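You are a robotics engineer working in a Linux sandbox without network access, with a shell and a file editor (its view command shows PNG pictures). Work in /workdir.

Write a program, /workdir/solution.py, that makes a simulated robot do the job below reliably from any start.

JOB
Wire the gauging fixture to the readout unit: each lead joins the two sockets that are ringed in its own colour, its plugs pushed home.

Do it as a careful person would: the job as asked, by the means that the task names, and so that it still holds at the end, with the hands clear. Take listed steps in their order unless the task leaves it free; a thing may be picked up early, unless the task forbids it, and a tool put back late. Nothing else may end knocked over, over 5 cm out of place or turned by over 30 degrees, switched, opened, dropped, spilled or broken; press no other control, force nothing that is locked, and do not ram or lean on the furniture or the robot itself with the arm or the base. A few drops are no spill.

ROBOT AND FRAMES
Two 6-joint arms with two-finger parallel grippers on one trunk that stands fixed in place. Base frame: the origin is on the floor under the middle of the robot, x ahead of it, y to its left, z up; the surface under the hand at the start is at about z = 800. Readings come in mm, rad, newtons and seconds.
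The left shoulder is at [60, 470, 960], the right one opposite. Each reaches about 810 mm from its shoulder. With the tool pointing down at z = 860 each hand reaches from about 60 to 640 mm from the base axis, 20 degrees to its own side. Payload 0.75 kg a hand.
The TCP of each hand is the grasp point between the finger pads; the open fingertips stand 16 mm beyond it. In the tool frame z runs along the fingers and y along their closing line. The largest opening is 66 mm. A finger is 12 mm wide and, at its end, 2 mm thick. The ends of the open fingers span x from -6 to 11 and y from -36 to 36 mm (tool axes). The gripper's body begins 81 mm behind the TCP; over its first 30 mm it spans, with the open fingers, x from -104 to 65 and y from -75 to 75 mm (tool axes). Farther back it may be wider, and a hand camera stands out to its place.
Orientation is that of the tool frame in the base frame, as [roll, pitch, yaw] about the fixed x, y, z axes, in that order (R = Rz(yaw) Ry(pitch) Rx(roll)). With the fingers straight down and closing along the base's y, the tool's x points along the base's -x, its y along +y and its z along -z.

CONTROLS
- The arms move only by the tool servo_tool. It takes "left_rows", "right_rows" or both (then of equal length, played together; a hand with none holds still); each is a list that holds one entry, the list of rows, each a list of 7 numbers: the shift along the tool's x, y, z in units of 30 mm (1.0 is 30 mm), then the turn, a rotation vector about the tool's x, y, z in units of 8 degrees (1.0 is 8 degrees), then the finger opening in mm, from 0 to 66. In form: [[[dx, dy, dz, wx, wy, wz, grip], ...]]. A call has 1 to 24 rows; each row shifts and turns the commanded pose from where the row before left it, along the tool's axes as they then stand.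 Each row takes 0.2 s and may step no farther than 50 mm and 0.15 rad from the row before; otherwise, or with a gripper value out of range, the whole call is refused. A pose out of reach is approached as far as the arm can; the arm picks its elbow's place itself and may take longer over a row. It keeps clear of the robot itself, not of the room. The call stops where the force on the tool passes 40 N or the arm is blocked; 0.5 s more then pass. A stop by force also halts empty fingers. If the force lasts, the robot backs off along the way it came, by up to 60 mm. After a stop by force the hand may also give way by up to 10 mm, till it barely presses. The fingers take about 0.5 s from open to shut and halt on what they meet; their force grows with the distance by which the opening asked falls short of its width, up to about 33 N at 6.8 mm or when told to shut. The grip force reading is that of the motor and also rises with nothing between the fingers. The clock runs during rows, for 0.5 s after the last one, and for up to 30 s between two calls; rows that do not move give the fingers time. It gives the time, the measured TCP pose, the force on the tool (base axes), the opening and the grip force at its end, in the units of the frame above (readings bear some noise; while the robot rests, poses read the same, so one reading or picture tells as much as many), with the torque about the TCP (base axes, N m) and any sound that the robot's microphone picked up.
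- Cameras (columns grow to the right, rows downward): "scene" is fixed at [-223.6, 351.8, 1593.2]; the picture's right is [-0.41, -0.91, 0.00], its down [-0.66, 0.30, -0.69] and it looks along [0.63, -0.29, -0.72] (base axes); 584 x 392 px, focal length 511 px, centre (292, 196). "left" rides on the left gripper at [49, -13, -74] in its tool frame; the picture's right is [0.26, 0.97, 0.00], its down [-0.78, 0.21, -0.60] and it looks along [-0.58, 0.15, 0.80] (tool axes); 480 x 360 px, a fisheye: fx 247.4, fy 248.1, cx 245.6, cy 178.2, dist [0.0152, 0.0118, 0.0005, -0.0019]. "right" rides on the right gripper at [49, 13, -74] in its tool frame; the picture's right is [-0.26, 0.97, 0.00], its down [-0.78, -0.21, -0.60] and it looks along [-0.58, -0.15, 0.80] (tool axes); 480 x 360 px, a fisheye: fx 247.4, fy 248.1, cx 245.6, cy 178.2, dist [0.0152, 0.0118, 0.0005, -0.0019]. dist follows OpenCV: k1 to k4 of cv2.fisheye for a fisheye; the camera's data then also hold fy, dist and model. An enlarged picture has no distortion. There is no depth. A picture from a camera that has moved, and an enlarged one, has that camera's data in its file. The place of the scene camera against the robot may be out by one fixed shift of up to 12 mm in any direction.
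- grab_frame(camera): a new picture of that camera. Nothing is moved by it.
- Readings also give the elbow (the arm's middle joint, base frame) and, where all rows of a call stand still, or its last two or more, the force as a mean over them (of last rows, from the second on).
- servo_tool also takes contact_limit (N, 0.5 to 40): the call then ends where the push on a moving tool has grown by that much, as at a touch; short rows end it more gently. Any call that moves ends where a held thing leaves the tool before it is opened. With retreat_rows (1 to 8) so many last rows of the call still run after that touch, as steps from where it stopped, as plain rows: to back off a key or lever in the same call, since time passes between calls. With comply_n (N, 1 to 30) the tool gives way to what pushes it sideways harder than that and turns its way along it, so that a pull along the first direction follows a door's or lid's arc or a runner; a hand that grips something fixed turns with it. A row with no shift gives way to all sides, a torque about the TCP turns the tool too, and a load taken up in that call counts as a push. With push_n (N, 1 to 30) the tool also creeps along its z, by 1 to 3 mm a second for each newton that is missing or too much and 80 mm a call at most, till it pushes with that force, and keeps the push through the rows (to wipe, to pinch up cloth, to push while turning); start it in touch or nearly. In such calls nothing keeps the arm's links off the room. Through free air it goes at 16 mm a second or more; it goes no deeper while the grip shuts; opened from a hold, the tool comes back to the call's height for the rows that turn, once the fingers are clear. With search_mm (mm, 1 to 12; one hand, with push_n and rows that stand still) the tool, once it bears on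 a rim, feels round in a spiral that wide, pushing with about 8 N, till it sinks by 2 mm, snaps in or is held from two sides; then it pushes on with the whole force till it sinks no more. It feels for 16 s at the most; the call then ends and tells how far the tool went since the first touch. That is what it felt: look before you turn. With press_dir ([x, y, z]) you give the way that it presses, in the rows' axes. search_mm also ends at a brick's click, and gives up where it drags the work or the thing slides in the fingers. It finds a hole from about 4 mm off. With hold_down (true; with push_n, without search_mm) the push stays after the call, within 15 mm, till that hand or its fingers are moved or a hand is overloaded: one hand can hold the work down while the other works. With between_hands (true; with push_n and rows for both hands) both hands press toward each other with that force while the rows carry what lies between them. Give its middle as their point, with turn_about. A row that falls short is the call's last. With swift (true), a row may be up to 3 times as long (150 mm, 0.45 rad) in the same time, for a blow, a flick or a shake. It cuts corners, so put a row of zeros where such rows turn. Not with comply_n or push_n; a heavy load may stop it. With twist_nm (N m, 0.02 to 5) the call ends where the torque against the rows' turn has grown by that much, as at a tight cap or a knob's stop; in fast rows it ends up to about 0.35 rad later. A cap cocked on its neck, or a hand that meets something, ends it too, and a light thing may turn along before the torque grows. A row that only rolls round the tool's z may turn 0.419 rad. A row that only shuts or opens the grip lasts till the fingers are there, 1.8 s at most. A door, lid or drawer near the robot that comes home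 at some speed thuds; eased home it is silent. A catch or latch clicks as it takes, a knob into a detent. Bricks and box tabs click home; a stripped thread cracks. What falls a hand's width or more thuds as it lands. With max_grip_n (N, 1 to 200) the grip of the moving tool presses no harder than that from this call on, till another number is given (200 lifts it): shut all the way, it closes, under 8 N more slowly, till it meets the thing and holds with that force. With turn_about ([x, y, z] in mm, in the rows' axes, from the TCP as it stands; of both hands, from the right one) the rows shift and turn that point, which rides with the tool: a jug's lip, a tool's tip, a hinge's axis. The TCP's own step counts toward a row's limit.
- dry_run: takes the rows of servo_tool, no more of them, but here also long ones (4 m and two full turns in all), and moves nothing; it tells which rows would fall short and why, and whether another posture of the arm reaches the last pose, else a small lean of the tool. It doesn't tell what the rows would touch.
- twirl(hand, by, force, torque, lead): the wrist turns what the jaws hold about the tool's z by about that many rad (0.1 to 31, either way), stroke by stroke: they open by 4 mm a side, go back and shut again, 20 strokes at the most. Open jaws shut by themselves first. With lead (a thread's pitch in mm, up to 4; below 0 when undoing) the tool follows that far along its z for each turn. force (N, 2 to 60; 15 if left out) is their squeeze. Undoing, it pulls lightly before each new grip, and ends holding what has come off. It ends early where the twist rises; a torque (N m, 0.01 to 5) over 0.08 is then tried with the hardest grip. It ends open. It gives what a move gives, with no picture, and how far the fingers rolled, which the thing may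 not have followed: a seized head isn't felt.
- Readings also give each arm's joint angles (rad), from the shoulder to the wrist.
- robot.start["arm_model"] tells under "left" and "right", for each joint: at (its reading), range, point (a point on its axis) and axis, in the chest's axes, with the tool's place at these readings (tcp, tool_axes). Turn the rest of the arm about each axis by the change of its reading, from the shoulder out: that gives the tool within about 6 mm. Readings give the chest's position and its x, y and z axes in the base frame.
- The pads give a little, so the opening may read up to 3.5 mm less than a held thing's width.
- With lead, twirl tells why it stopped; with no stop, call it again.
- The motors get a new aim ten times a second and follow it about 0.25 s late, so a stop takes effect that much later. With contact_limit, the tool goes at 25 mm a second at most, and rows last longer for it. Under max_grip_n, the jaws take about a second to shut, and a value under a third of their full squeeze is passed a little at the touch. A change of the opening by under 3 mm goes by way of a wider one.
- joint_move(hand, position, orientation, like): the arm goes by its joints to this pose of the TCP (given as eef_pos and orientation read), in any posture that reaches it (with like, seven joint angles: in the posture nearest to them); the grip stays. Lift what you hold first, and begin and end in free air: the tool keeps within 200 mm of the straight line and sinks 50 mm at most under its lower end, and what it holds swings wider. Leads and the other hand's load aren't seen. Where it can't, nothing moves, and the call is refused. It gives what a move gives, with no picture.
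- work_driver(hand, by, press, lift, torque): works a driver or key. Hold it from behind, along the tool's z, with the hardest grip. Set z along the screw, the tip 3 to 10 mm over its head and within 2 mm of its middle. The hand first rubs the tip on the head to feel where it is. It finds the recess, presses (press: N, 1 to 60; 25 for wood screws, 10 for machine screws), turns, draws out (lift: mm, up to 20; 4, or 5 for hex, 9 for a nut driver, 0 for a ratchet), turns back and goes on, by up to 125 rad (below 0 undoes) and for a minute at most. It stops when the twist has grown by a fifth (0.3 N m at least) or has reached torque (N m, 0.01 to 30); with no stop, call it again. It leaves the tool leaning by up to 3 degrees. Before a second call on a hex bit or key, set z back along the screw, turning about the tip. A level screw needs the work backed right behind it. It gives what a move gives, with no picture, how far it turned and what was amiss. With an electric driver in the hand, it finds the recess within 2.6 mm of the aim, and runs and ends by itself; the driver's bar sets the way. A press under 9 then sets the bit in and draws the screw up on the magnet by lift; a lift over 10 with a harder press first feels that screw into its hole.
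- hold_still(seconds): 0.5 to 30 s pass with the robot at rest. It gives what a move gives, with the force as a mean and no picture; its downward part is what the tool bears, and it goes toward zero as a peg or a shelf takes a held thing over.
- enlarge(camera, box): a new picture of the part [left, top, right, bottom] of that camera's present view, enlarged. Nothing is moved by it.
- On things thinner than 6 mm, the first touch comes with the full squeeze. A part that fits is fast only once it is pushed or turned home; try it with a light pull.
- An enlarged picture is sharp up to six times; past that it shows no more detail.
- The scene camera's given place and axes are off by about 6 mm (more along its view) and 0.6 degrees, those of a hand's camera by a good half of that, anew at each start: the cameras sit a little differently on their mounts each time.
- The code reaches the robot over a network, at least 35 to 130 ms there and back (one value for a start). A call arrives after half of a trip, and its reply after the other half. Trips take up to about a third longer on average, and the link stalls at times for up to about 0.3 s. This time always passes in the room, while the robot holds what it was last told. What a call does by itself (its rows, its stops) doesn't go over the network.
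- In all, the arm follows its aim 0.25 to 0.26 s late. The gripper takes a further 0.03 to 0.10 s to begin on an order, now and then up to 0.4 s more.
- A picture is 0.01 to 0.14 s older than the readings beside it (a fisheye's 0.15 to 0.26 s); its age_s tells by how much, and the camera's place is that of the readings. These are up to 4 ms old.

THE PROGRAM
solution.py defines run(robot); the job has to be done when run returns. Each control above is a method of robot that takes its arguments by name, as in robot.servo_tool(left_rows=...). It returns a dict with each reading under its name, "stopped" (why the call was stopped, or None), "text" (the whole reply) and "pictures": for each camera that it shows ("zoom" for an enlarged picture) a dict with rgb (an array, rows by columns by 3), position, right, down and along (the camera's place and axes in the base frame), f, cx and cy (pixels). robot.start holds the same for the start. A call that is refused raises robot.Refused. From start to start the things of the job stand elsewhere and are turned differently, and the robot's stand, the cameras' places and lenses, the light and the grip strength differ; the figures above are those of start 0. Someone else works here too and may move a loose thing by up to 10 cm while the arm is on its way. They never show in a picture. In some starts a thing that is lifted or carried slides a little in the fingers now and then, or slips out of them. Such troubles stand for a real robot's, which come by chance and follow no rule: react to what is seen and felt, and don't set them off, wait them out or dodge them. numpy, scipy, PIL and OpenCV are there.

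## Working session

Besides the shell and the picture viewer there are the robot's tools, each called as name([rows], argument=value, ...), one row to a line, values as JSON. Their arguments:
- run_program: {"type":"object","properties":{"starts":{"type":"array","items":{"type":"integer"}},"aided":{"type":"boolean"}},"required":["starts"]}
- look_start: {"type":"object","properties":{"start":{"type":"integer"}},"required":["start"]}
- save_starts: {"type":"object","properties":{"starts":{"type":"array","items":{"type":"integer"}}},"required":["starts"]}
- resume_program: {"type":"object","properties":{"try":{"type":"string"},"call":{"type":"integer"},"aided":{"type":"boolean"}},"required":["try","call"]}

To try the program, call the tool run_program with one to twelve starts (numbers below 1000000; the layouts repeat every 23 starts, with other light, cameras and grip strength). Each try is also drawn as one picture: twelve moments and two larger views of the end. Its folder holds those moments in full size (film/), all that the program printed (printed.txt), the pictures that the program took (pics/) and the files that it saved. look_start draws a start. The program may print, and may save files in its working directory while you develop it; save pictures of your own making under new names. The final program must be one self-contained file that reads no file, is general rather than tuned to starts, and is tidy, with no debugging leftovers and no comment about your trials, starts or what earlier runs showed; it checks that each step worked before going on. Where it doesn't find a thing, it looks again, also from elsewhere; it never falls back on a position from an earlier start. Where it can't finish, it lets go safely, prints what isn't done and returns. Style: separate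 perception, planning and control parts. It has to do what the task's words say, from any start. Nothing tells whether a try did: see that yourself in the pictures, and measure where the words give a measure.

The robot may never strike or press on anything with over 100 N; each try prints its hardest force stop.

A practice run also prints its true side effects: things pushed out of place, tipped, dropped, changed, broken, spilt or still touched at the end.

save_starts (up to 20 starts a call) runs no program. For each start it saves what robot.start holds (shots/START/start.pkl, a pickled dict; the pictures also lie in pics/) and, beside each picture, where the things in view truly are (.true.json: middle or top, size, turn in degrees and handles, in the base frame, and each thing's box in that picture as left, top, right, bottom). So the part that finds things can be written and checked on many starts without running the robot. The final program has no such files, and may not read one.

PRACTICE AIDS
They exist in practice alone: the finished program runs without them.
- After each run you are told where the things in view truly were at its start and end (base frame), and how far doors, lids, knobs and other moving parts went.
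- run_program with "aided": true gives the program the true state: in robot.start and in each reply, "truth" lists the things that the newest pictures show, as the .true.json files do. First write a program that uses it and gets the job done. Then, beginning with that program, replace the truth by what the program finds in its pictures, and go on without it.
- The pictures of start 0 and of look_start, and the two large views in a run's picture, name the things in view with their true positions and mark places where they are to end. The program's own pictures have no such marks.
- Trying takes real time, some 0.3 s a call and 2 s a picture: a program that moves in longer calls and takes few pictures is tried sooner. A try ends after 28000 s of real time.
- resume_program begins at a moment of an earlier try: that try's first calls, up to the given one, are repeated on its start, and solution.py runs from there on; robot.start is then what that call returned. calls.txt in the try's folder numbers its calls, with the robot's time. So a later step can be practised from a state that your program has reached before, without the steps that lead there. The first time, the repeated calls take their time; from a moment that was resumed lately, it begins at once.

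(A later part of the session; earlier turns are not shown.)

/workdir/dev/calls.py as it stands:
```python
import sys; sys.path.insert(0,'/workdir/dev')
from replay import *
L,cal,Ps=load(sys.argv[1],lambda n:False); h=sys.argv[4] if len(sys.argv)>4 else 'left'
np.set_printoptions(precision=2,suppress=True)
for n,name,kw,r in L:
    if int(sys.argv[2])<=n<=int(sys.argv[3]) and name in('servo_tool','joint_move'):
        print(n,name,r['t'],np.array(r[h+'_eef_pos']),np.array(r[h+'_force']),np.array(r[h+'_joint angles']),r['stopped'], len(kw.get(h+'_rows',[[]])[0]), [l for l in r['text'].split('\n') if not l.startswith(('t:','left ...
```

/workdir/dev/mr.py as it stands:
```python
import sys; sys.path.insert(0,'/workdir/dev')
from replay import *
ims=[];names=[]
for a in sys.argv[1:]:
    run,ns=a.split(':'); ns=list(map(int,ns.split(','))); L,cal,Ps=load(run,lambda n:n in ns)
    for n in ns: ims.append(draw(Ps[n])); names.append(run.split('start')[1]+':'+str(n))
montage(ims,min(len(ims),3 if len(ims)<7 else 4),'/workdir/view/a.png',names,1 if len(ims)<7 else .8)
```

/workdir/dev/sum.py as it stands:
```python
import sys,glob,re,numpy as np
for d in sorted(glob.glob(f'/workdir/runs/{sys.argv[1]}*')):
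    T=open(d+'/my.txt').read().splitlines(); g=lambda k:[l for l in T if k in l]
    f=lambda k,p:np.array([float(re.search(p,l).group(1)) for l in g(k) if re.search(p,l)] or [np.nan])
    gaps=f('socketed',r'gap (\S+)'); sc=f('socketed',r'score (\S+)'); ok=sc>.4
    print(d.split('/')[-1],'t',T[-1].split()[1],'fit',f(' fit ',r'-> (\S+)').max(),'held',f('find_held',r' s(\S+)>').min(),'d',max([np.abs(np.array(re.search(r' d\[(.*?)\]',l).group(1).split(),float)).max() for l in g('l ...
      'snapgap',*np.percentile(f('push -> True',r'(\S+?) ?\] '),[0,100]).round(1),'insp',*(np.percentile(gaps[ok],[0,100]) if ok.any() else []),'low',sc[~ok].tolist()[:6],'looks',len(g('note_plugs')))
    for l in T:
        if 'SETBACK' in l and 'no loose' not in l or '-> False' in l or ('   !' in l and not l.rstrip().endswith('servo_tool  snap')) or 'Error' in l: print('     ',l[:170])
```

run_program(starts=[700,701,702,703,704,705])

```text
start 700: the program ran to its end; ended at 850 s after 413 calls; force stops 0; side effects: none; picture: runs/034_start700/film.png
truly, at the start (base frame, mm): green lead middle [310.0, 10.0, 802.0]; green plug middle [312.0, 259.0, 806.0], turned -1.0 degrees; green plug middle [301.0, -238.0, 806.0], turned 179.0 degrees; red lead middle [323.0, -91.0, 803.0]; red plug middle [337.0, 153.0, 806.0], turned -4.0 degrees; red plug middle [302.0, -334.0, 806.0], turned 176.0 degrees; blue lead middle [364.0, -27.0, 803.0]; blue plug middle [366.0, 222.0, 806.0], turned -1.0 degrees; blue plug middle [355.0, -275.0, 806.0], turned 179.0 degrees; yellow lead middle [399.0, -29.0, 803.0]; yellow plug middle [401.0, 215.0, 806.0], turned -1.0 degrees; yellow plug middle [389.0, -272.0, 806.0], turned 178.0 degrees; dial arm middle [638.0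, 166.0, 925.0], turned to -0.0 degrees (shut 0.0, open 100.0); drill bush middle [384.0, -390.0, 815.0], turned -90.0 degrees; drill bush middle [384.0, -426.0, 815.0], turned -90.0 degrees; thumb nut middle [323.0, -430.0, 807.0], turned -90.0 degrees
truly, at the end (base frame, mm): green lead middle [395.0, -70.0, 861.0]; green plug middle [478.0, 85.0, 881.0], turned -63.0 degrees; green plug middle [428.0, -225.0, 830.0], turned -91.0 degrees; red lead middle [422.0, -7.0, 838.0]; red plug middle [477.0, 165.0, 882.0], turned 170.0 degrees; red plug middle [428.0, -184.0, 830.0], turned -94.0 degrees; blue lead middle [413.0, -53.0, 856.0]; blue plug middle [478.0, 45.0, 881.0], turned 157.0 degrees; blue plug middle [428.0, -145.0, 830.0], turned 89.0 degrees; yellow lead middle [443.0, -10.0, 877.0]; yellow plug middle [478.0, 125.0, 881.0], turned -16.0 degrees; yellow plug middle [428.0, -105.0, 830.0], turned -87.0 degrees; drill bush middle [384.0, -426.0, 815.0], turned -90.0 degrees; thumb nut middle [323.0, -430.0, 807.0], turned -90.0 degrees; drill bush middle [420.0, -426.0, 815.0], turned -90.0 degrees; drill bush middle [384.0, -390.0, 815.0], turned -90.0 degrees
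truly, parts that move: dial arm turns from 0 (shut) to 100 (open) degrees: -0 at the start, -0 to -0 on the way, -0 at the end; dial needle turns from 0 (shut) to 576 (open) degrees: -0.1 at the start, -0.1 to -0.1 on the way, -0.1 at the end; dial plunger slides from 0 (shut) to 8 (open) mm: -0 at the start, -0 to -0 on the way, -0 at the end; right bench drawer slides from 0 (shut) to 340 (open) mm: 0 at the start, 0 to 0 on the way, 0 at the end
blue at the readout: a move was stopped: dropped
green at the readout: a move was stopped: dropped
blue at the fixture: a move was stopped: dropped
yellow at the fixture: a move was stopped: dropped
yellow at the fixture: a move was stopped: dropped
yellow at the fixture: a move was stopped: dropped
All four leads are connected.

start 701: the program ran to its end; ended at 506 s after 263 calls; force stops 0; side effects: none; picture: runs/034_start701/film.png
truly, at the start (base frame, mm): green lead middle [251.0, 60.0, 802.0]; green plug middle [251.0, 309.0, 806.0], turned -1.0 degrees; green plug middle [244.0, -188.0, 806.0], turned 179.0 degrees; red lead middle [295.0, 70.0, 803.0]; red plug middle [292.0, 314.0, 806.0], turned 0.0 degrees; red plug middle [292.0, -174.0, 806.0], turned 180.0 degrees; blue lead middle [325.0, 70.0, 803.0]; blue plug middle [321.0, 319.0, 806.0], turned 0.0 degrees; blue plug middle [321.0, -179.0, 806.0], turned 180.0 degrees; yellow lead middle [360.0, 82.0, 803.0]; yellow plug middle [360.0, 326.0, 806.0], turned -1.0 degrees; yellow plug middle [352.0, -162.0, 806.0], turned 179.0 degrees; dial arm middle [588.0, 266.0, 925.0], turned to -0.0 degrees (shut 0.0, open 100.0); dial plunger middle [575.0, 270.0, 874.0], slid to -0.0 (shut 0.0, open 8.0); drill bush middle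 [334.0, -290.0, 815.0], turned -90.0 degrees; drill bush middle [370.0, -290.0, 815.0], turned -90.0 degrees
truly, at the end (base frame, mm): green lead middle [362.0, 36.0, 857.0]; green plug middle [428.0, 185.0, 881.0], turned -51.0 degrees; green plug middle [378.0, -125.0, 830.0], turned -91.0 degrees; red lead middle [360.0, 89.0, 860.0]; red plug middle [428.0, 265.0, 881.0], turned -56.0 degrees; red plug middle [378.0, -85.0, 830.0], turned -90.0 degrees; blue lead middle [369.0, 45.0, 874.0]; blue plug middle [428.0, 144.0, 881.0], turned -67.0 degrees; blue plug middle [378.0, -45.0, 830.0], turned -85.0 degrees; yellow lead middle [396.0, 95.0, 876.0]; yellow plug middle [428.0, 225.0, 881.0], turned -61.0 degrees; yellow plug middle [378.0, -5.0, 830.0], turned 88.0 degrees; shaft blank middle [274.0, -530.0, 819.0], turned 90.0 degrees; bush plate middle [338.0, -530.0, 806.0], turned -89.0 degrees; drill bush middle [334.0, -326.0, 815.0], turned -90.0 degrees; drill bush middle [370.0, -326.0, 815.0], turned -90.0 degrees
truly, parts that move: dial arm turns from 0 (shut) to 100 (open) degrees: -0 at the start, -0 to -0 on the way, -0 at the end; dial plunger slides from 0 (shut) to 8 (open) mm: -0 at the start, -0 to -0 on the way, -0 at the end; dial needle turns from 0 (shut) to 576 (open) degrees: -0.1 at the start, -0.1 to -0.1 on the way, -0.1 at the end
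yellow at the readout: a move was stopped: dropped
All four leads are connected.

start 702: the program ran to its end; ended at 543 s after 284 calls; force stops 0; side effects: none; picture: runs/034_start702/film.png
truly, at the start (base frame, mm): green lead middle [304.0, -31.0, 802.0]; green plug middle [295.0, 218.0, 806.0], turned 1.0 degrees; green plug middle [305.0, -279.0, 806.0], turned -179.0 degrees; red lead middle [342.0, -18.0, 803.0]; red plug middle [335.0, 226.0, 806.0], turned 1.0 degrees; red plug middle [341.0, -261.0, 806.0], turned -179.0 degrees; blue lead middle [362.0, -128.0, 803.0]; blue plug middle [376.0, 121.0, 806.0], turned -4.0 degrees; blue plug middle [340.0, -375.0, 806.0], turned 176.0 degrees; yellow lead middle [395.0, -48.0, 803.0]; yellow plug middle [406.0, 196.0, 806.0], turned -4.0 degrees; yellow plug middle [376.0, -290.0, 806.0], turned 176.0 degrees; dial arm middle [638.0, 166.0, 925.0], turned to -0.0 degrees (shut 0.0, open 100.0); dial plunger middle [625.0, 170.0, 874.0], slid to -0.0 (shut 0.0, open 8.0); drill bush middle [384.0, -390.0, 815.0], turned -90.0 degrees; drill bush middle [420.0, -390.0, 815.0], turned -90.0 degrees
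truly, at the end (base frame, mm): green lead middle [393.0, -68.0, 857.0]; green plug middle [478.0, 85.0, 881.0], turned -66.0 degrees; green plug middle [428.0, -225.0, 830.0], turned -90.0 degrees; red lead middle [415.0, -9.0, 864.0]; red plug middle [478.0, 165.0, 881.0], turned -51.0 degrees; red plug middle [428.0, -185.0, 830.0], turned -87.0 degrees; blue lead middle [411.0, -78.0, 852.0]; blue plug middle [478.0, 45.0, 881.0], turned 117.0 degrees; blue plug middle [428.0, -145.0, 830.0], turned -85.0 degrees; yellow lead middle [419.0, 3.0, 861.0]; yellow plug middle [478.0, 125.0, 881.0], turned -160.0 degrees; yellow plug middle [428.0, -105.0, 830.0], turned -90.0 degrees; drill bush middle [384.0, -426.0, 815.0], turned -90.0 degrees; thumb nut middle [323.0, -430.0, 807.0], turned -90.0 degrees; drill bush middle [420.0, -426.0, 815.0], turned -90.0 degrees; drill bush middle [384.0, -390.0, 815.0], turned -90.0 degrees
truly, parts that move: dial arm turns from 0 (shut) to 100 (open) degrees: -0 at the start, -0 to -0 on the way, -0 at the end; dial plunger slides from 0 (shut) to 8 (open) mm: -0 at the start, -0 to -0 on the way, -0 at the end; dial needle turns from 0 (shut) to 576 (open) degrees: -0.1 at the start, -0.1 to -0.1 on the way, -0.1 at the end; right bench drawer slides from 0 (shut) to 340 (open) mm: 0 at the start, 0 to 0 on the way, 0 at the end
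red at the readout: a move was stopped: dropped
red at the readout: a move was stopped: dropped
yellow at the fixture: a move was stopped: dropped
All four leads are connected.

start 703: the program ran to its end; ended at 654 s after 332 calls; force stops 0; side effects: none; picture: runs/034_start703/film.png
truly, at the start (base frame, mm): green lead middle [264.0, 79.0, 802.0]; green plug middle [260.0, 328.0, 806.0], turned 0.0 degrees; green plug middle [259.0, -169.0, 806.0], turned 180.0 degrees; red lead middle [335.0, 150.0, 804.0]; red plug middle [371.0, 390.0, 806.0], turned -4.0 degrees; red plug middle [286.0, -87.0, 806.0], turned 171.0 degrees; blue lead middle [312.0, 73.0, 803.0]; blue plug middle [299.0, 322.0, 806.0], turned 2.0 degrees; blue plug middle [318.0, -176.0, 806.0], turned -178.0 degrees; yellow lead middle [356.0, 72.0, 802.0]; yellow plug middle [333.0, 314.0, 806.0], turned 10.0 degrees; yellow plug middle [357.0, -172.0, 806.0], turned -179.0 degrees; dial arm middle [588.0, 266.0, 925.0], turned to -0.0 degrees (shut 0.0, open 100.0); drill bush middle [334.0, -290.0, 815.0], turned -90.0 degrees; drill bush middle [370.0, -290.0, 815.0], turned -90.0 degrees; drill bush middle [406.0, -290.0, 815.0], turned -90.0 degrees
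truly, at the end (base frame, mm): green lead middle [346.0, 29.0, 862.0]; green plug middle [428.0, 184.0, 881.0], turned -56.0 degrees; green plug middle [378.0, -125.0, 830.0], turned -91.0 degrees; red lead middle [358.0, 93.0, 867.0]; red plug middle [428.0, 265.0, 881.0], turned -32.0 degrees; red plug middle [378.0, -85.0, 830.0], turned -91.0 degrees; blue lead middle [355.0, 53.0, 857.0]; blue plug middle [428.0, 145.0, 881.0], turned 26.0 degrees; blue plug middle [378.0, -45.0, 830.0], turned -90.0 degrees; yellow lead middle [380.0, 99.0, 857.0]; yellow plug middle [428.0, 224.0, 881.0], turned -70.0 degrees; yellow plug middle [378.0, -5.0, 830.0], turned -90.0 degrees; shaft blank middle [274.0, -530.0, 819.0], turned 90.0 degrees; bush plate middle [338.0, -530.0, 806.0], turned -89.0 degrees; drill bush middle [334.0, -326.0, 815.0], turned -90.0 degrees; drill bush middle [370.0, -326.0, 815.0], turned -90.0 degrees
truly, parts that move: dial arm turns from 0 (shut) to 100 (open) degrees: -0 at the start, -0 to -0 on the way, -0 at the end; dial needle turns from 0 (shut) to 576 (open) degrees: -0.1 at the start, -0.1 to -0.1 on the way, -0.1 at the end; dial plunger slides from 0 (shut) to 8 (open) mm: -0 at the start, -0 to -0 on the way, -0 at the end
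red at the fixture: a move was stopped: dropped
red at the fixture: a move was stopped: dropped
red at the fixture: a move was stopped: dropped
red at the fixture: a move was stopped: dropped
blue at the fixture: a move was stopped: dropped
All four leads are connected.

start 704: the program ran to its end; ended at 497 s after 257 calls; force stops 0; side effects: none; picture: runs/034_start704/film.png
truly, at the start (base frame, mm): green lead middle [304.0, -51.0, 802.0]; green plug middle [295.0, 198.0, 806.0], turned 1.0 degrees; green plug middle [305.0, -299.0, 806.0], turned -179.0 degrees; red lead middle [345.0, -30.0, 803.0]; red plug middle [342.0, 214.0, 806.0], turned 0.0 degrees; red plug middle [342.0, -274.0, 806.0], turned 180.0 degrees; blue lead middle [375.0, -30.0, 803.0]; blue plug middle [371.0, 219.0, 806.0], turned 0.0 degrees; blue plug middle [371.0, -279.0, 806.0], turned 180.0 degrees; yellow lead middle [415.0, -28.0, 803.0]; yellow plug middle [409.0, 216.0, 806.0], turned 1.0 degrees; yellow plug middle [413.0, -272.0, 806.0], turned -180.0 degrees; drill bush middle [384.0, -390.0, 815.0], turned -90.0 degrees; drill bush middle [420.0, -390.0, 815.0], turned -90.0 degrees; drill bush middle [456.0, -390.0, 815.0], turned -90.0 degrees; drill bush middle [384.0, -426.0, 815.0], turned -90.0 degrees
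truly, at the end (base frame, mm): green lead middle [395.0, -69.0, 869.0]; green plug middle [478.0, 85.0, 881.0], turned -56.0 degrees; green plug middle [428.0, -225.0, 830.0], turned -98.0 degrees; red lead middle [405.0, -14.0, 870.0]; red plug middle [478.0, 164.0, 882.0], turned -55.0 degrees; red plug middle [428.0, -185.0, 830.0], turned -90.0 degrees; blue lead middle [413.0, -53.0, 854.0]; blue plug middle [478.0, 45.0, 881.0], turned 28.0 degrees; blue plug middle [428.0, -145.0, 830.0], turned -88.0 degrees; yellow lead middle [423.0, -12.0, 878.0]; yellow plug middle [479.0, 124.0, 882.0], turned -69.0 degrees; yellow plug middle [427.0, -105.0, 831.0], turned 76.0 degrees; drill bush middle [384.0, -426.0, 815.0], turned -90.0 degrees; thumb nut middle [323.0, -430.0, 807.0], turned -90.0 degrees; drill bush middle [420.0, -426.0, 815.0], turned -90.0 degrees; drill bush middle [384.0, -390.0, 815.0], turned -90.0 degrees
truly, parts that move: dial needle turns from 0 (shut) to 576 (open) degrees: -0.1 at the start, -0.1 to -0.1 on the way, -0.1 at the end; dial plunger slides from 0 (shut) to 8 (open) mm: -0 at the start, -0 to -0 on the way, -0 at the end; dial arm turns from 0 (shut) to 100 (open) degrees: -0 at the start, -0 to -0 on the way, -0 at the end
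All four leads are connected.

start 705: the program ran to its end; ended at 1329 s after 615 calls; force stops 1, the hardest at 40 N; side effects: none; picture: runs/034_start705/film.png
truly, at the start (base frame, mm): green lead middle [320.0, 129.0, 802.0]; green plug middle [321.0, 378.0, 806.0], turned -1.0 degrees; green plug middle [311.0, -120.0, 806.0], turned 179.0 degrees; red lead middle [338.0, 56.0, 803.0]; red plug middle [336.0, 300.0, 806.0], turned 0.0 degrees; red plug middle [333.0, -188.0, 806.0], turned 180.0 degrees; blue lead middle [375.0, 70.0, 803.0]; blue plug middle [371.0, 319.0, 806.0], turned 0.0 degrees; blue plug middle [371.0, -179.0, 806.0], turned 180.0 degrees; yellow lead middle [416.0, 64.0, 803.0]; yellow plug middle [407.0, 308.0, 806.0], turned 1.0 degrees; yellow plug middle [417.0, -180.0, 806.0], turned -179.0 degrees; drill bush middle [384.0, -290.0, 815.0], turned -90.0 degrees; drill bush middle [420.0, -290.0, 815.0], turned -90.0 degrees; drill bush middle [384.0, -326.0, 815.0], turned -90.0 degrees; drill bush middle [456.0, -290.0, 815.0], turned -90.0 degrees
truly, at the end (base frame, mm): green lead middle [416.0, 35.0, 843.0]; green plug middle [478.0, 185.0, 881.0], turned -55.0 degrees; green plug middle [428.0, -125.0, 830.0], turned -92.0 degrees; red lead middle [418.0, 91.0, 844.0]; red plug middle [478.0, 264.0, 882.0], turned -58.0 degrees; red plug middle [428.0, -85.0, 830.0], turned -102.0 degrees; blue lead middle [442.0, 12.0, 870.0]; blue plug middle [478.0, 145.0, 881.0], turned 129.0 degrees; blue plug middle [428.0, -45.0, 831.0], turned 76.0 degrees; yellow lead middle [454.0, 97.0, 871.0]; yellow plug middle [478.0, 224.0, 882.0], turned 11.0 degrees; yellow plug middle [428.0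, -5.0, 830.0], turned 95.0 degrees; shaft blank middle [324.0, -530.0, 819.0], turned 90.0 degrees; bush plate middle [388.0, -530.0, 806.0], turned -88.0 degrees; drill bush middle [384.0, -326.0, 815.0], turned -90.0 degrees; thumb nut middle [323.0, -330.0, 807.0], turned -90.0 degrees
truly, parts that move: dial needle turns from 0 (shut) to 576 (open) degrees: -0.1 at the start, -0.1 to -0.1 on the way, -0.1 at the end; dial arm turns from 0 (shut) to 100 (open) degrees: -0 at the start, -0 to -0 on the way, -0 at the end; dial plunger slides from 0 (shut) to 8 (open) mm: -0 at the start, -0 to -0 on the way, -0 at the end; lid of the gauge case turns from 0 (shut) to 105 (open) degrees: -0 at the start, -0 to -0 on the way, -0 at the end
red at the readout: a move was stopped: dropped
red at the readout: a move was stopped: dropped
blue at the fixture: a move was stopped: dropped
blue at the fixture: a move was stopped: stopped in row 10 (right hand): the force on the tool passed its limit at 40 N (the readings are from after the stop); the commanded pose is now the measured one
blue at the fixture: a move was stopped: dropped
blue at the readout: a move was stopped: dropped
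blue at the readout: a move was stopped: dropped
All four leads are connected.
```

```bash
cd /workdir; python dev/sum.py 034 | cut -c1-200
```

```text
034_start700 t 850.3 fit 0.41 held 0.8 d 3.4 snapgap -0.6 0.5 insp -0.3 0.5 low [0.2, 0.18, 0.16] looks 51
      102 231.9    ! DROP at [ 373.3 -202.6  892.4]
      102 231.9 line_up SETBACK a move was stopped: dropped
      165 335.9    ! DROP at [ 335.4 -205.4  910.2]
      165 335.9 line_up SETBACK a move was stopped: dropped
      201 397.9    ! DROP at [376.   63.8 885. ]
      201 397.9 line_up SETBACK a move was stopped: dropped
      221 437.8    ! DROP at [377.9 124.1 871. ]
      221 437.8 line_up SETBACK a move was stopped: dropped
      236 463.4    ! DROP at [416.8 164.9 884.6]
      236 463.4 line_up SETBACK a move was stopped: dropped
      250 491.5    ! DROP at [485.8 146.4 930.1]
      250 491.5 line_up SETBACK a move was stopped: dropped
      297 615.7    ! servo_tool  pop
034_start701 t 505.5 fit 0.37 held 0.82 d 1.7 snapgap 0.0 1.7 insp -1.0 -0.3 low [] looks 19
       89 209.3    ! DROP at [ 347.  -105.9  881.2]
       89 209.3 line_up SETBACK a move was stopped: dropped
034_start702 t 542.5 fit 0.37 held 0.8 d 1.0 snapgap 0.5 0.9 insp -0.2 0.3 low [] looks 28
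      122 258.8    ! DROP at [ 356.3 -228.   911.5]
      122 258.8 line_up SETBACK a move was stopped: dropped
      138 284.6    ! DROP at [ 389.2 -205.   894.1]
      138 284.6 line_up SETBACK a move was stopped: dropped
      234 448.8    ! DROP at [385.5 112.7 958.7]
      234 448.8 line_up SETBACK a move was stopped: dropped
034_start703 t 653.8 fit 0.27 held 0.94 d 0.9 snapgap -1.2 -0.5 insp -0.3 0.8 low [0.21, 0.2, 0.13] looks 31
      173 353.6    ! DROP at [319.2 292.3 858.4]
      173 353.6 line_up SETBACK a move was stopped: dropped
      187 375.6    ! DROP at [284.3 253.2 848.7]
      187 375.6 line_up SETBACK a move was stopped: dropped
      201 399.8    ! DROP at [330.5 220.9 903.4]
      201 399.8 line_up SETBACK a move was stopped: dropped
      217 427.2    ! DROP at [324.3 240.2 884.4]
      217 427.2 line_up SETBACK a move was stopped: dropped
      227 442.1    ! DROP at [306.2 281.7 860.5]
      227 442.1 line_up SETBACK a move was stopped: dropped
034_start704 t 497.0 fit 0.33 held 0.86 d 1.4 snapgap -0.7 1.4 insp 0.1 0.9 low [] looks 16
       87 204.3 enter -> False [-1.2  2.3  4.6]  w11.8
034_start705 t 1328.5 fit 0.23 held 0.92 d 1.1 snapgap -0.5 0.6 insp -0.2 0.7 low [0.11, 0.15, 0.1, 0.11, 0.07, 0.1] looks 90
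      123 256.0    ! DROP at [ 337.8 -155.8  920.1]
      123 256.0 line_up SETBACK a move was stopped: dropped
      137 277.1    ! DROP at [ 337.4 -161.3  921.7]
      137 277.1 line_up SETBACK a move was stopped: dropped
      186 361.1 enter -> False [-2.   1.1  5.2]  w11.5
      216 414.1    ! DROP at [454.7 137.9 921. ]
      216 414.1 line_up SETBACK a move was stopped: dropped
      271 550.3    ! servo_tool  pop
      343 720.5    ! servo_tool  pop
      345 728.6    ! servo_tool stopped in row 10 (right hand): the force on the tool passed its limit at 40 N (the readings are from after the stop); the commanded pose is now
      345 728.6 lay_anew SETBACK a move was stopped: stopped in row 10 (right hand): the force on the tool passed its limit at 40 N (the readings are from after the stop); the 
      365 775.5    ! DROP at [412.7 131.1 899.4]
      365 775.5 line_up SETBACK a move was stopped: dropped
      456 943.7    ! DROP at [389.  -59.9 940.7]
      456 943.7 line_up SETBACK a move was stopped: dropped
      475 989.9    ! DROP at [349.  -41.2 904.8]
      475 989.9 line_up SETBACK a move was stopped: dropped
      556 1190.6    ! servo_tool  pop
```

```bash
cd /workdir; awk '$1>=216 && $1<=400' runs/034_start705/my.txt | grep -v "settle\|press\|find_held\|snap$" | cut -c1-200 | head -90
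```

```text
216 414.1    ! DROP at [454.7 137.9 921. ]
216 414.1 line_up SETBACK a move was stopped: dropped
221 421.7 note_plugs -> [<r [337.  312.  806.7] h88 p1 s0.87> <g [314.9 303.1 806.5] h83 p-1 s0.79> <y [398.6 326.  806.2] h95 p-0 s0.74> <b [407.1 201.2 807.6] h149 p-37 s0.55>] 
223 425.8 note_plugs -> [<y [398.7 326.5 806.1] h95 p-0 s0.52>] 
223 425.8 leads_in_the_way <b [407.1 201.2 807.6] h149 p-37 s0.55> -> [set() set()] 
225 429.5 note_plugs -> [] 
226 429.5 note_plugs -> [<y [399.  327.  806.4] h94 p0 s0.51>] 
226 429.5 close_in <b [407.1 201.2 807.6] h149 p-37 s0.55> fixture 21.00 -> [None None] 
228 434.1 note_plugs -> [] 
230 437.7 note_plugs -> [<r [337.1 312.6 806.4] h88 p-1 s0.88> <g [315.3 303.6 806.1] h82 p-1 s0.86> <y [398.9 327.1 806. ] h94 p-0 s0.79> <b [409.5 197.6 805.2] h149 p-45 s0.51>] 
232 441.9 note_plugs -> [<y [398.3 326.1 806.6] h97 p1 s0.54>] 
232 441.9 leads_in_the_way <b [409.5 197.6 805.2] h149 p-45 s0.51> -> [set() set()] 
234 445.6 note_plugs -> [] 
235 445.6 note_plugs -> [<y [397.9 326.  806.5] h97 p1 s0.59>] 
235 445.6 close_in <b [409.5 197.6 805.2] h149 p-45 s0.51> fixture 21.00 -> [None None] 
237 450.5 note_plugs -> [] 
239 456.5 note_plugs -> [<r [337.4 313.3 806.1] h87 p-1 s0.86> <y [398.7 328.1 806.3] h94 p1 s0.71>] 
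242 465.0 note_plugs -> [<r [337.1 311.1 806.6] h89 p1 s0.54> <g [314.3 302.1 806.6] h88 p1 s0.52>] 
245 474.5 note_plugs -> [] 
247 477.9 note_plugs -> [] 
250 486.8 note_plugs -> [] 
253 497.3 note_plugs -> [<y [398.8 327.5 806.3] h94 p1 s0.47>] 
256 505.6 note_plugs -> [<y [399.3 324.3 806.4] h98 p1 s0.59> <r [337.6 310.7 806.3] h92 p0 s0.51>] 
259 518.3 note_plugs -> [] 
261 521.3 note_plugs -> [] 
263 525.0 note_plugs -> [] 
265 528.3 note_plugs -> [] 
265 528.3 finish_leads readout blue -> None 
271 550.3    ! servo_tool  pop
271 550.3 pull_out readout blue ->  [65.8, 11.5]
271 550.3 hoist -> [[ 1.1  0.4  0.7  0.   0.6 -1.7] [ 1.   0.3  1.   0.   0.7 -1.7] [ 0.9  0.   1.5  0.   1.1 -1.7]] right[array([ 361. ,   94.8, 1332.3]), array([ 361.3,   75. , 1247.3]), array([ 363
280 576.3 line_up -> <I <b [16.3  0.2 21.6] h0 p33 s0.98> d[-0.   0.1  0.4] side[0.0, 0.0, 1.0]> 
289 591.6 enter -> True [-1.9  0.   5.9]  w11.5
295 598.7 push -> True [-1.9 -0.   0.6] snap w11.5
297 601.5 lay_anew fixture blue 21.00 -> None 
301 614.7 note_plugs -> [<r [337.2 312.2 806.7] h88 p1 s0.89> <g [315.5 303.4 806.6] h82 p0 s0.79> <y [398.2 326.2 806.1] h95 p-0 s0.79>] 
303 617.4 note_plugs -> [] 
305 620.8 note_plugs -> [<g [315.6 303.6 806.1] h82 p-1 s0.93> <r [337.1 312.6 806.5] h89 p-0 s0.84> <y [398.3 326.7 806.2] h94 p1 s0.71>] 
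307 624.6 note_plugs -> [] 
309 630.1 note_plugs -> [<y [397.7 328.2 806.3] h96 p1 s0.72>] 
312 638.4 note_plugs -> [<r [336.2 309.6 806.2] h92 p-0 s0.52> <g [319.9 299.7 806.2] h78 p-0 s0.43>] 
315 647.0 note_plugs -> [] 
317 649.8 note_plugs -> [] 
320 658.3 note_plugs -> [] 
323 667.8 note_plugs -> [<y [399.  328.  806.3] h93 p1 s0.48>] 
326 676.0 note_plugs -> [<r [337.5 310.8 806.3] h91 p0 s0.54> <y [397.2 326.4 806.3] h102 p1 s0.51>] 
329 687.6 note_plugs -> [] 
331 690.5 note_plugs -> [] 
333 694.1 note_plugs -> [] 
335 697.1 note_plugs -> [] 
335 697.1 finish_leads readout blue -> None 
343 720.5    ! servo_tool  pop
343 720.5 pull_out readout blue ->  [65.8, 11.5]
343 720.5 hoist -> [[ 1.1  0.4  0.7  0.   0.6 -1.7] [ 1.   0.3  1.   0.   0.7 -1.7] [ 0.9  0.   1.5  0.   1.1 -1.7]] right[array([ 361. ,   94.8, 1332.3]), array([ 361.3,   75. , 1247.3]), array([ 363
345 728.6    ! servo_tool stopped in row 10 (right hand): the force on the tool passed its limit at 40 N (the readings are from after the stop); the commanded pose is now the measured one 
345 728.6 lay_anew SETBACK a move was stopped: stopped in row 10 (right hand): the force on the tool passed its limit at 40 N (the readings are from after the stop); the commanded pose is now the meas
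350 738.6 put_down -> None 
356 757.8 note_plugs -> [<b [359.3 142.5 806.8] h16 p0 s0.87>] 
356 757.8 leads_in_the_way <b [358.2 154.4 807.2] h46 p-0 s0.00> -> [set() set()] 
358 760.6 note_plugs -> [<b [359.3 142.2 806.6] h16 p1 s0.95>] 
360 763.8 note_plugs -> [<b [359.  142.2 806.6] h16 p1 s0.95>] 
360 763.8 close_in <b [358.2 154.4 807.2] h46 p-0 s0.00> fixture 25.00 -> [<b [359.  142.2 806.6] h16 p1 s0.95> <G l o25 lean30 roll0>] 
364 769.6 take -> None <b [18.9  0.5 20.4] h0 p29 s0.95>11.5
365 775.5    ! DROP at [412.7 131.1 899.4]
365 775.5 line_up SETBACK a move was stopped: dropped
367 777.8 connect fixture blue -> None 
370 782.8 note_plugs -> [<r [337.4 311.7 806.5] h89 p1 s0.87> <g [316.  302.8 806.5] h83 p0 s0.85> <y [399.1 326.  806. ] h96 p-1 s0.69>] 
370 782.8 leads_in_the_way <g [319.9 299.7 806.2] h78 p-0 s0.43> -> [set() set()] 
372 786.2 note_plugs -> [<r [336.8 311.6 806.5] h88 p-0 s0.92> <g [315.4 302.9 806.4] h83 p0 s0.92>] 
372 786.2 close_in <g [319.9 299.7 806.2] h78 p-0 s0.43> fixture 21.00 -> [<g [315.4 302.9 806.4] h83 p0 s0.92> <G l o19 lean30 roll0>] 
377 792.8 take -> None <g [17.1  1.  19.7] h-0 p30 s0.92>11.5
380 798.4 line_up -> <I <g [18.3  0.  20.6] h-0 p29 s0.96> d[-0.8  1.1  0. ] side[-0.42, 0.91, 0.0]> 
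383 803.0 enter -> True [-0.7  1.3  0.5] snap w11.5
385 805.2 push -> True [-0.5  0.9  0.5] snap w11.5
387 807.7 connect fixture green -> None 
389 813.2 note_plugs -> [<r [338.8 312.2 806.7] h83 p1 s0.92> <y [398.2 326.7 805.7] h95 p-1 s0.77> <b [405.6  89.8 808.5] h31 p-17 s0.71>] 
389 813.2 leads_in_the_way <y [399.1 326.  806. ] h96 p-1 s0.69> -> [set() set()] 
391 817.0 note_plugs -> [<y [398.7 326.1 806.1] h94 p0 s0.82>] 
391 817.0 close_in <y [399.1 326.  806. ] h96 p-1 s0.69> fixture 21.00 -> [<y [398.7 326.1 806.1] h94 p0 s0.82> <G l o21 lean30 roll0>] 
395 822.5 take -> None <y [18.5 -1.3 20.8] h-0 p30 s0.82>11.5
398 829.8 line_up -> <I <y [22.8 -0.2 20.3] h-1 p28 s0.98> d[ 0.9 -0.1  0. ] side[-0.42, 0.91, 0.0]> 
```

View /workdir/runs/034_start705/film.png

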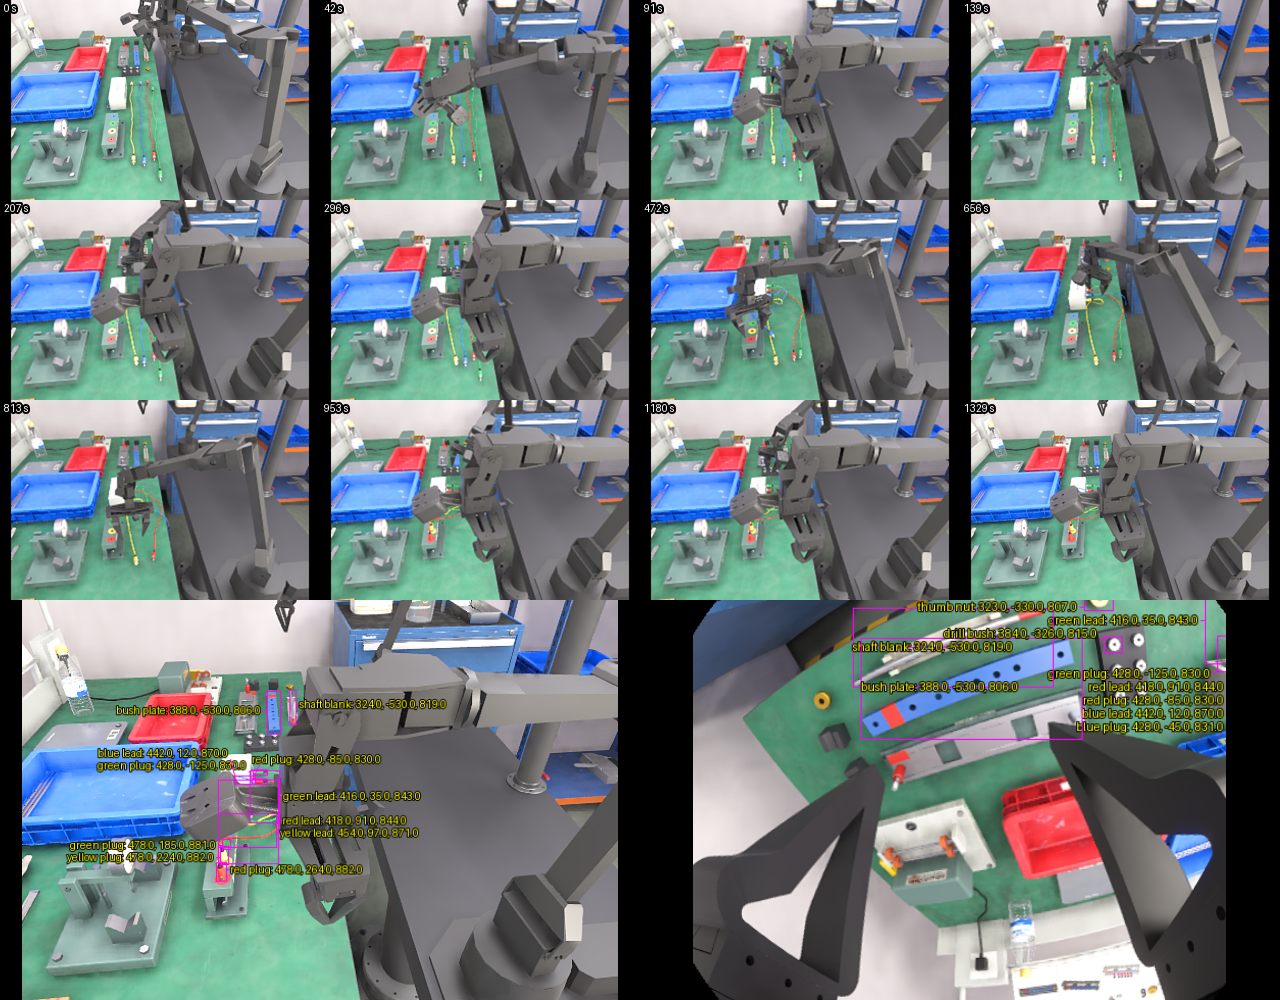

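```bash
cd /workdir; OMP_NUM_THREADS=1 python dev/mr.py 034_start705:221,223,225,226,303,305; python dev/calls.py 034_start705 342 347 right | cut -c1-220; ls runs/034_start705/film | head -20
```

```text
342 servo_tool 718.2 [420.1 -56.2 837. ] [-3.3 -5.4  0. ] [ 1.    0.67  0.    1.4  -0.54  0.9  -1.8 ] None 3 ["right joints allow a turn about the tool's z of: [4.712, -1.222]"]
343 servo_tool 720.5 [391.3 -49.7 835.3] [ 5.7  7.9 -3.3] [ 1.06  0.65  0.    1.45 -0.55  0.9  -1.74] None 9 ["right joints allow a turn about the tool's z of: [4.712, -1.222]", 'heard: pop']
344 servo_tool 726.0 [ 392.4   85.7 1141.2] [ 1.4  1.2 -3.5] [ 1.06  0.46  0.    0.96 -0.16  0.75 -1.77] None 24 ["right joints allow a turn about the tool's z of: [4.712, -1.222]"]
345 servo_tool 728.6 [ 366.9  108.2 1226.1] [-0.2 -1.9 -1.4] [ 1.09  0.45  0.    0.81 -0.01  0.68 -1.75] stopped in row 10 (right hand): the force on the tool passed its limit at 40 N (the readings are from after the sto
346 servo_tool 733.2 [349.6 127.4 864.9] [ -4.1 -10.6   0.9] [ 1.17  0.94  0.    0.79 -0.2   0.95 -2.66] None 18 ["right joints allow a turn about the tool's z of: [5.585, -0.349]", 'stops so far: 1, the hardest at 40 N'
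347 joint_move 734.0 [346.3 127.2 860.3] [ -6.4 -14.6  -0.1] [ 1.18  0.95  0.    0.78 -0.21  0.96 -2.66] None 0 ['stops so far: 1, the hardest at 40 N']
00_0s.png
01_42s.png
02_91s.png
03_139s.png
04_207s.png
05_296s.png
06_472s.png
07_656s.png
08_813s.png
09_953s.png
10_1180s.png
11_1329s.png
```

View /workdir/view/a.png

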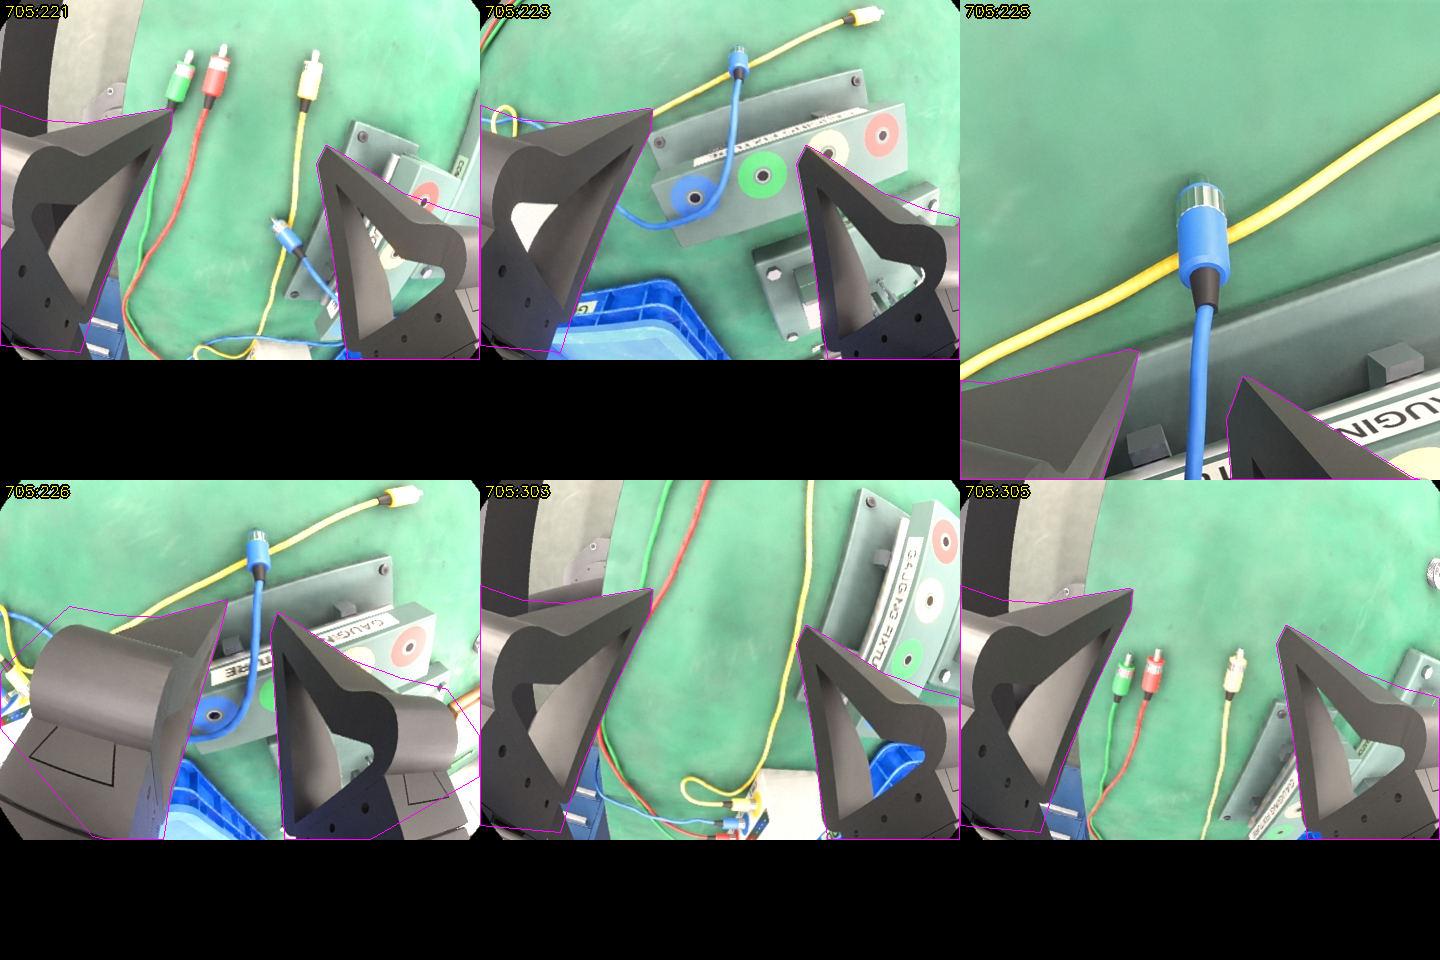

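```bash
cd /workdir; for r in 033_start579 033_start602 033_start625 033_start648 032_start487; do echo == $r; grep -n "hoist\|SETBACK\|   ! .*stopped" runs/$r/my.txt | cut -c1-260 | head -5; n=$(grep " hoist " runs/$r/my.txt | head -1 | awk '{print $1}'); h=$(grep " hoist " runs/$r/my.txt | head -1 | grep -o "left\|right"); python dev/calls.py $r $n $((n+7)) $h | cut -c1-130; done; cat runs/033_start579/printed.txt | head -3 | cut -c1-900
```

```text
== 033_start579
98:183 400.8 hoist -> [[ 1.   0.4  0.8 -0.   0.5 -1.1] [ 1.   0.3  1.  -0.   0.6 -1.1] [ 0.8  0.1  1.5 -0.   1.1 -1.1]] left[array([ 406.2,  -57.4, 1332.4]), array([ 406.2,  -37.4, 1247.3]), array([ 405.5,  142.8, 1087.2])]
183 servo_tool 400.8 [473.9 403.8 864.2] [-0.2  0.  -4.9] [ 0.41  0.45  0.    1.73 -0.59  1.17 -1.05] None 4 ["left joints allow a
184 servo_tool 406.3 [ 534.5  188.6 1039.1] [-6.3  6.1 -2.4] [ 0.64  0.35  0.    1.28 -0.35  1.05 -1.12] None 24 ["left joints all
185 servo_tool 411.8 [ 442.   -36.5 1274.7] [-4.2  7.4 -4.9] [ 0.94  0.36  0.    0.85 -0.08  0.63 -1.06] None 24 ["left joints all
186 servo_tool 413.9 [ 402.9  -60.6 1332.7] [-4.9  8.4 -7.3] [ 1.    0.37  0.    0.74 -0.02  0.55 -1.06] None 8 ["left joints allo
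187 servo_tool 416.2 [ 402.8  -60.7 1333.1] [-4.   7.7 -5.2] [ 1.    0.37  0.    0.74 -0.02  0.55 -1.06] None 8 ["left joints allo
188 servo_tool 418.8 [ 401.8  -38.8 1249.5] [ 5.6 -9.4  5.1] [ 0.98  0.27  0.    1.02 -0.02  0.62 -1.05] None 10 ["left joints all
189 servo_tool 421.0 [ 401.8  -38.5 1249.5] [ 4.4 -9.1  4.1] [ 0.98  0.27  0.    1.02 -0.02  0.62 -1.05] None 8 ["left joints allo
190 servo_tool 426.0 [ 407.1  143.1 1087.7] [ 4.2 -5.3 -0.2] [ 0.77  0.06  0.    1.49 -0.04  1.07 -1.05] None 22 ["left joints all
== 033_start602
94:179 386.7 hoist -> [[ 1.   0.4  0.7 -0.   0.6 -1.1] [ 1.   0.3  1.  -0.   0.6 -1.1] [ 0.8  0.1  1.5 -0.   1.1 -1.1]] left[array([ 408.1,  -58.8, 1331.8]), array([ 407.8,  -38.7, 1246.8]), array([ 406.5,  141.7, 1087.1])]
179 servo_tool 386.7 [472.1 401.7 865.2] [ 0.4  0.4 -4.2] [ 0.41  0.42  0.    1.77 -0.62  1.13 -1.08] None 4 ["left joints allow a
180 servo_tool 392.6 [ 532.5  196.2 1038.2] [-3.3  3.5 -1.9] [ 0.64  0.32  0.    1.32 -0.37  1.03 -1.16] None 24 ["left joints all
181 servo_tool 398.0 [ 450.   -32.6 1267.1] [-5.   8.1 -6.4] [ 0.93  0.37  0.    0.84 -0.12  0.65 -1.1 ] None 24 ["left joints all
182 servo_tool 400.4 [ 404.6  -61.7 1335.3] [-5.2 10.4 -8.8] [ 1.    0.38  0.    0.72 -0.05  0.55 -1.08] None 9 ["left joints allo
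183 servo_tool 402.6 [ 404.4  -61.8 1335.6] [-4.9  8.8 -8.5] [ 1.    0.38  0.    0.72 -0.05  0.55 -1.08] None 8 ["left joints allo
184 servo_tool 405.2 [ 401.6  -42.2 1250. ] [ 4.9 -5.7  2.9] [ 0.99  0.28  0.    1.   -0.05  0.63 -1.08] None 10 ["left joints all
185 servo_tool 407.5 [ 401.6  -42.  1250.2] [ 3.3 -6.3  1.8] [ 0.99  0.28  0.    1.   -0.05  0.64 -1.08] None 8 ["left joints allo
186 servo_tool 412.3 [ 408.4  139.7 1090. ] [ 5.6 -5.4  2.5] [ 0.77  0.07  0.    1.48 -0.04  1.07 -1.09] None 21 ["left joints all
== 033_start625
110:208 423.1 hoist -> [[ 1.   0.4  0.8 -0.   0.5 -0.8] [ 1.   0.3  1.  -0.   0.6 -0.8] [ 0.8  0.1  1.5 -0.   1.1 -0.8]] left[array([ 406.1,  -56.7, 1332.9]), array([ 406.1,  -36.8, 1247.9]), array([ 405.8,  143.2, 1087.6])]
208 servo_tool 423.1 [469.4 335.1 862.6] [-0.1  0.1 -5.2] [ 0.5   0.47  0.    1.65 -0.45  1.17 -0.82] None 4 ["left joints allow a
209 servo_tool 428.7 [ 512.6  154.4 1052.9] [-6.3  6.2 -3.6] [ 0.69  0.35  0.    1.22 -0.27  1.09 -0.89] None 24 ["left joints all
210 servo_tool 434.1 [ 417.3  -53.8 1307.9] [-1.7  4.9 -3. ] [ 0.98  0.36  0.    0.79 -0.06  0.58 -0.82] None 24 ["left joints all
211 servo_tool 435.7 [ 403.8  -61.7 1327.9] [-3.7  5.9 -6.1] [ 1.    0.36  0.    0.76 -0.03  0.54 -0.83] None 5 ["left joints allo
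212 servo_tool 437.8 [ 403.8  -61.6 1328.5] [-3.9  5.  -6.5] [ 1.    0.36  0.    0.76 -0.03  0.53 -0.83] None 8 ["left joints allo
213 servo_tool 440.4 [ 400.3  -39.6 1253.4] [ 5.7 -9.5  4.1] [ 0.99  0.27  0.    1.01 -0.04  0.63 -0.82] None 10 ["left joints all
214 servo_tool 442.5 [ 400.4  -39.3 1253.4] [ 5.  -9.5  3. ] [ 0.99  0.27  0.    1.01 -0.04  0.63 -0.82] None 8 ["left joints allo
215 servo_tool 447.5 [ 407.3  140.9 1090.3] [ 6.1 -4.8  1.3] [ 0.78  0.06  0.    1.49 -0.04  1.07 -0.82] None 22 ["left joints all
== 033_start648
94:176 379.0 hoist -> [[ 1.   0.4  0.8 -0.   0.5 -1.1] [ 1.   0.3  1.  -0.   0.6 -1.1] [ 0.8  0.1  1.5 -0.   1.1 -1.1]] left[array([ 406. ,  -56.9, 1333. ]), array([ 406.1,  -37. , 1248. ]), array([ 406. ,  142.6, 1087.7])]
176 servo_tool 379.0 [470.4 405.1 865. ] [-0.7 -0.2 -3.5] [ 0.41  0.41  0.    1.79 -0.62  1.11 -1.09] None 4 ["left joints allow a
177 servo_tool 384.5 [ 532.6  201.3 1036.5] [-6.8  4.5 -1.8] [ 0.63  0.32  0.    1.33 -0.38  1.03 -1.18] None 24 ["left joints all
178 servo_tool 390.0 [ 451.1  -30.8 1262.5] [-4.7  5.9 -3.2] [ 0.93  0.36  0.    0.87 -0.12  0.63 -1.1 ] None 24 ["left joints all
179 servo_tool 392.4 [ 406.1  -61.7 1331.5] [-5.4 10.8 -9. ] [ 1.    0.38  0.    0.74 -0.05  0.55 -1.09] None 9 ["left joints allo
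180 servo_tool 394.5 [ 405.9  -61.8 1331.9] [-4.8  8.9 -6.3] [ 1.    0.38  0.    0.73 -0.05  0.55 -1.09] None 8 ["left joints allo
181 servo_tool 397.1 [ 403.2  -39.7 1249.1] [  6.6 -10.1   5.2] [ 0.98  0.27  0.    1.01 -0.04  0.63 -1.1 ] None 10 ["left joints 
182 servo_tool 399.3 [ 403.4  -39.4 1249.2] [ 5.  -8.8  4.5] [ 0.98  0.27  0.    1.01 -0.04  0.63 -1.1 ] None 8 ["left joints allo
183 servo_tool 404.2 [ 406.9  143.7 1088.4] [ 4.8 -5.5  2.2] [ 0.77  0.06  0.    1.5  -0.05  1.06 -1.09] None 22 ["left joints all
== 032_start487
109:201 413.1 take SETBACK the fingers did not get beside the plug
110:201 413.1 lay_anew SETBACK the fingers did not get beside the plug
132:255 557.1 take SETBACK the fingers did not get beside the plug
133:255 557.1 lay_anew SETBACK the fingers did not get beside the plug
157:313 705.6 hoist -> [[ 1.   0.4  0.7 -0.   0.6 -0.7] [ 1.   0.3  1.  -0.   0.6 -0.7] [ 0.8  0.1  1.5 -0.   1.1 -0.7]] left[array([ 406.2,  -55.9, 1333.9]), array([ 406.2,  -36. , 1248.8]), array([ 405.9,  144.1, 1088.5])]
313 servo_tool 705.6 [471.8 324.  860.8] [-0.7  0.3 -4.5] [ 0.56  0.56  0.    1.54 -0.52  1.32 -0.73] None 4 ["left joints allow a
314 servo_tool 711.1 [ 509.1  133.  1051.2] [-0.3  0.9 -3.1] [ 0.74  0.4   0.    1.14 -0.32  1.15 -0.81] None 24 ["left joints all
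315 servo_tool 716.5 [ 402.5  -61.3 1330.9] [-0.1 -1.2 -2.9] [ 1.    0.37  0.    0.75 -0.03  0.55 -0.73] None 24 ["left joints all
316 servo_tool 717.4 [ 401.9  -60.9 1332.3] [ 2.6 -4.1 -0.4] [ 1.    0.37  0.    0.75 -0.03  0.55 -0.73] None 2 ["left joints allo
317 servo_tool 719.6 [ 401.5  -60.8 1333.2] [ 2.8 -4.3 -0.6] [ 1.    0.37  0.    0.75 -0.03  0.55 -0.73] None 8 ["left joints allo
318 servo_tool 722.4 [ 404.2  -42.9 1247.6] [  6.4 -10.5   5.1] [ 0.99  0.29  0.    1.   -0.04  0.64 -0.73] None 11 ["left joints 
319 servo_tool 724.6 [ 404.2  -42.6 1247.7] [ 5.9 -8.6  4.8] [ 0.99  0.29  0.    1.   -0.04  0.64 -0.73] None 8 ["left joints allo
320 servo_tool 729.1 [ 407.3  142.  1088.9] [ 4.6 -4.7  0.6] [ 0.78  0.06  0.    1.49 -0.05  1.07 -0.73] None 20 ["left joints all
All four leads are connected.
```

look_start(start=579)

```text
t: 0.0
left_eef_pos: [424.1, 290.8, 1036.6]
left_orientation: [3.133, -0.019, 3.14]
left_force: [-0.8, 0.7, -0.2]
left_ft_torque: [0.05, 0.01, 0.01]
left_width: 66.1
left_grasp_force: 0.1
left_joint angles: [0.457, 0.173, 0.0, 1.429, 0.002, 1.562, 0.456]
left_elbow: [159.1, 421.2, 1244.8]
right_eef_pos: [346.8, -59.3, 1034.6]
right_orientation: [-3.124, -0.016, -3.135]
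right_force: [-0.1, 0.2, 0.9]
right_ft_torque: [-0.08, 0.02, 0.02]
right_width: 66.1
right_grasp_force: 0.1
right_joint angles: [0.96, 0.562, 0.0, 0.834, 0.003, 1.77, 0.953]
right_elbow: [180.2, -297.9, 1182.0]
chest position: [0.1, -0.0, 960.1]
chest axes: [[1.0, -0.0002, 0.0], [0.0002, 1.0, 0.0], [0.0, 0.0, 1.0]]
pictures: runs/035_start579/pics/000_scene.png, runs/035_start579/pics/000_right.png, runs/035_start579/pics/000_left.png
```

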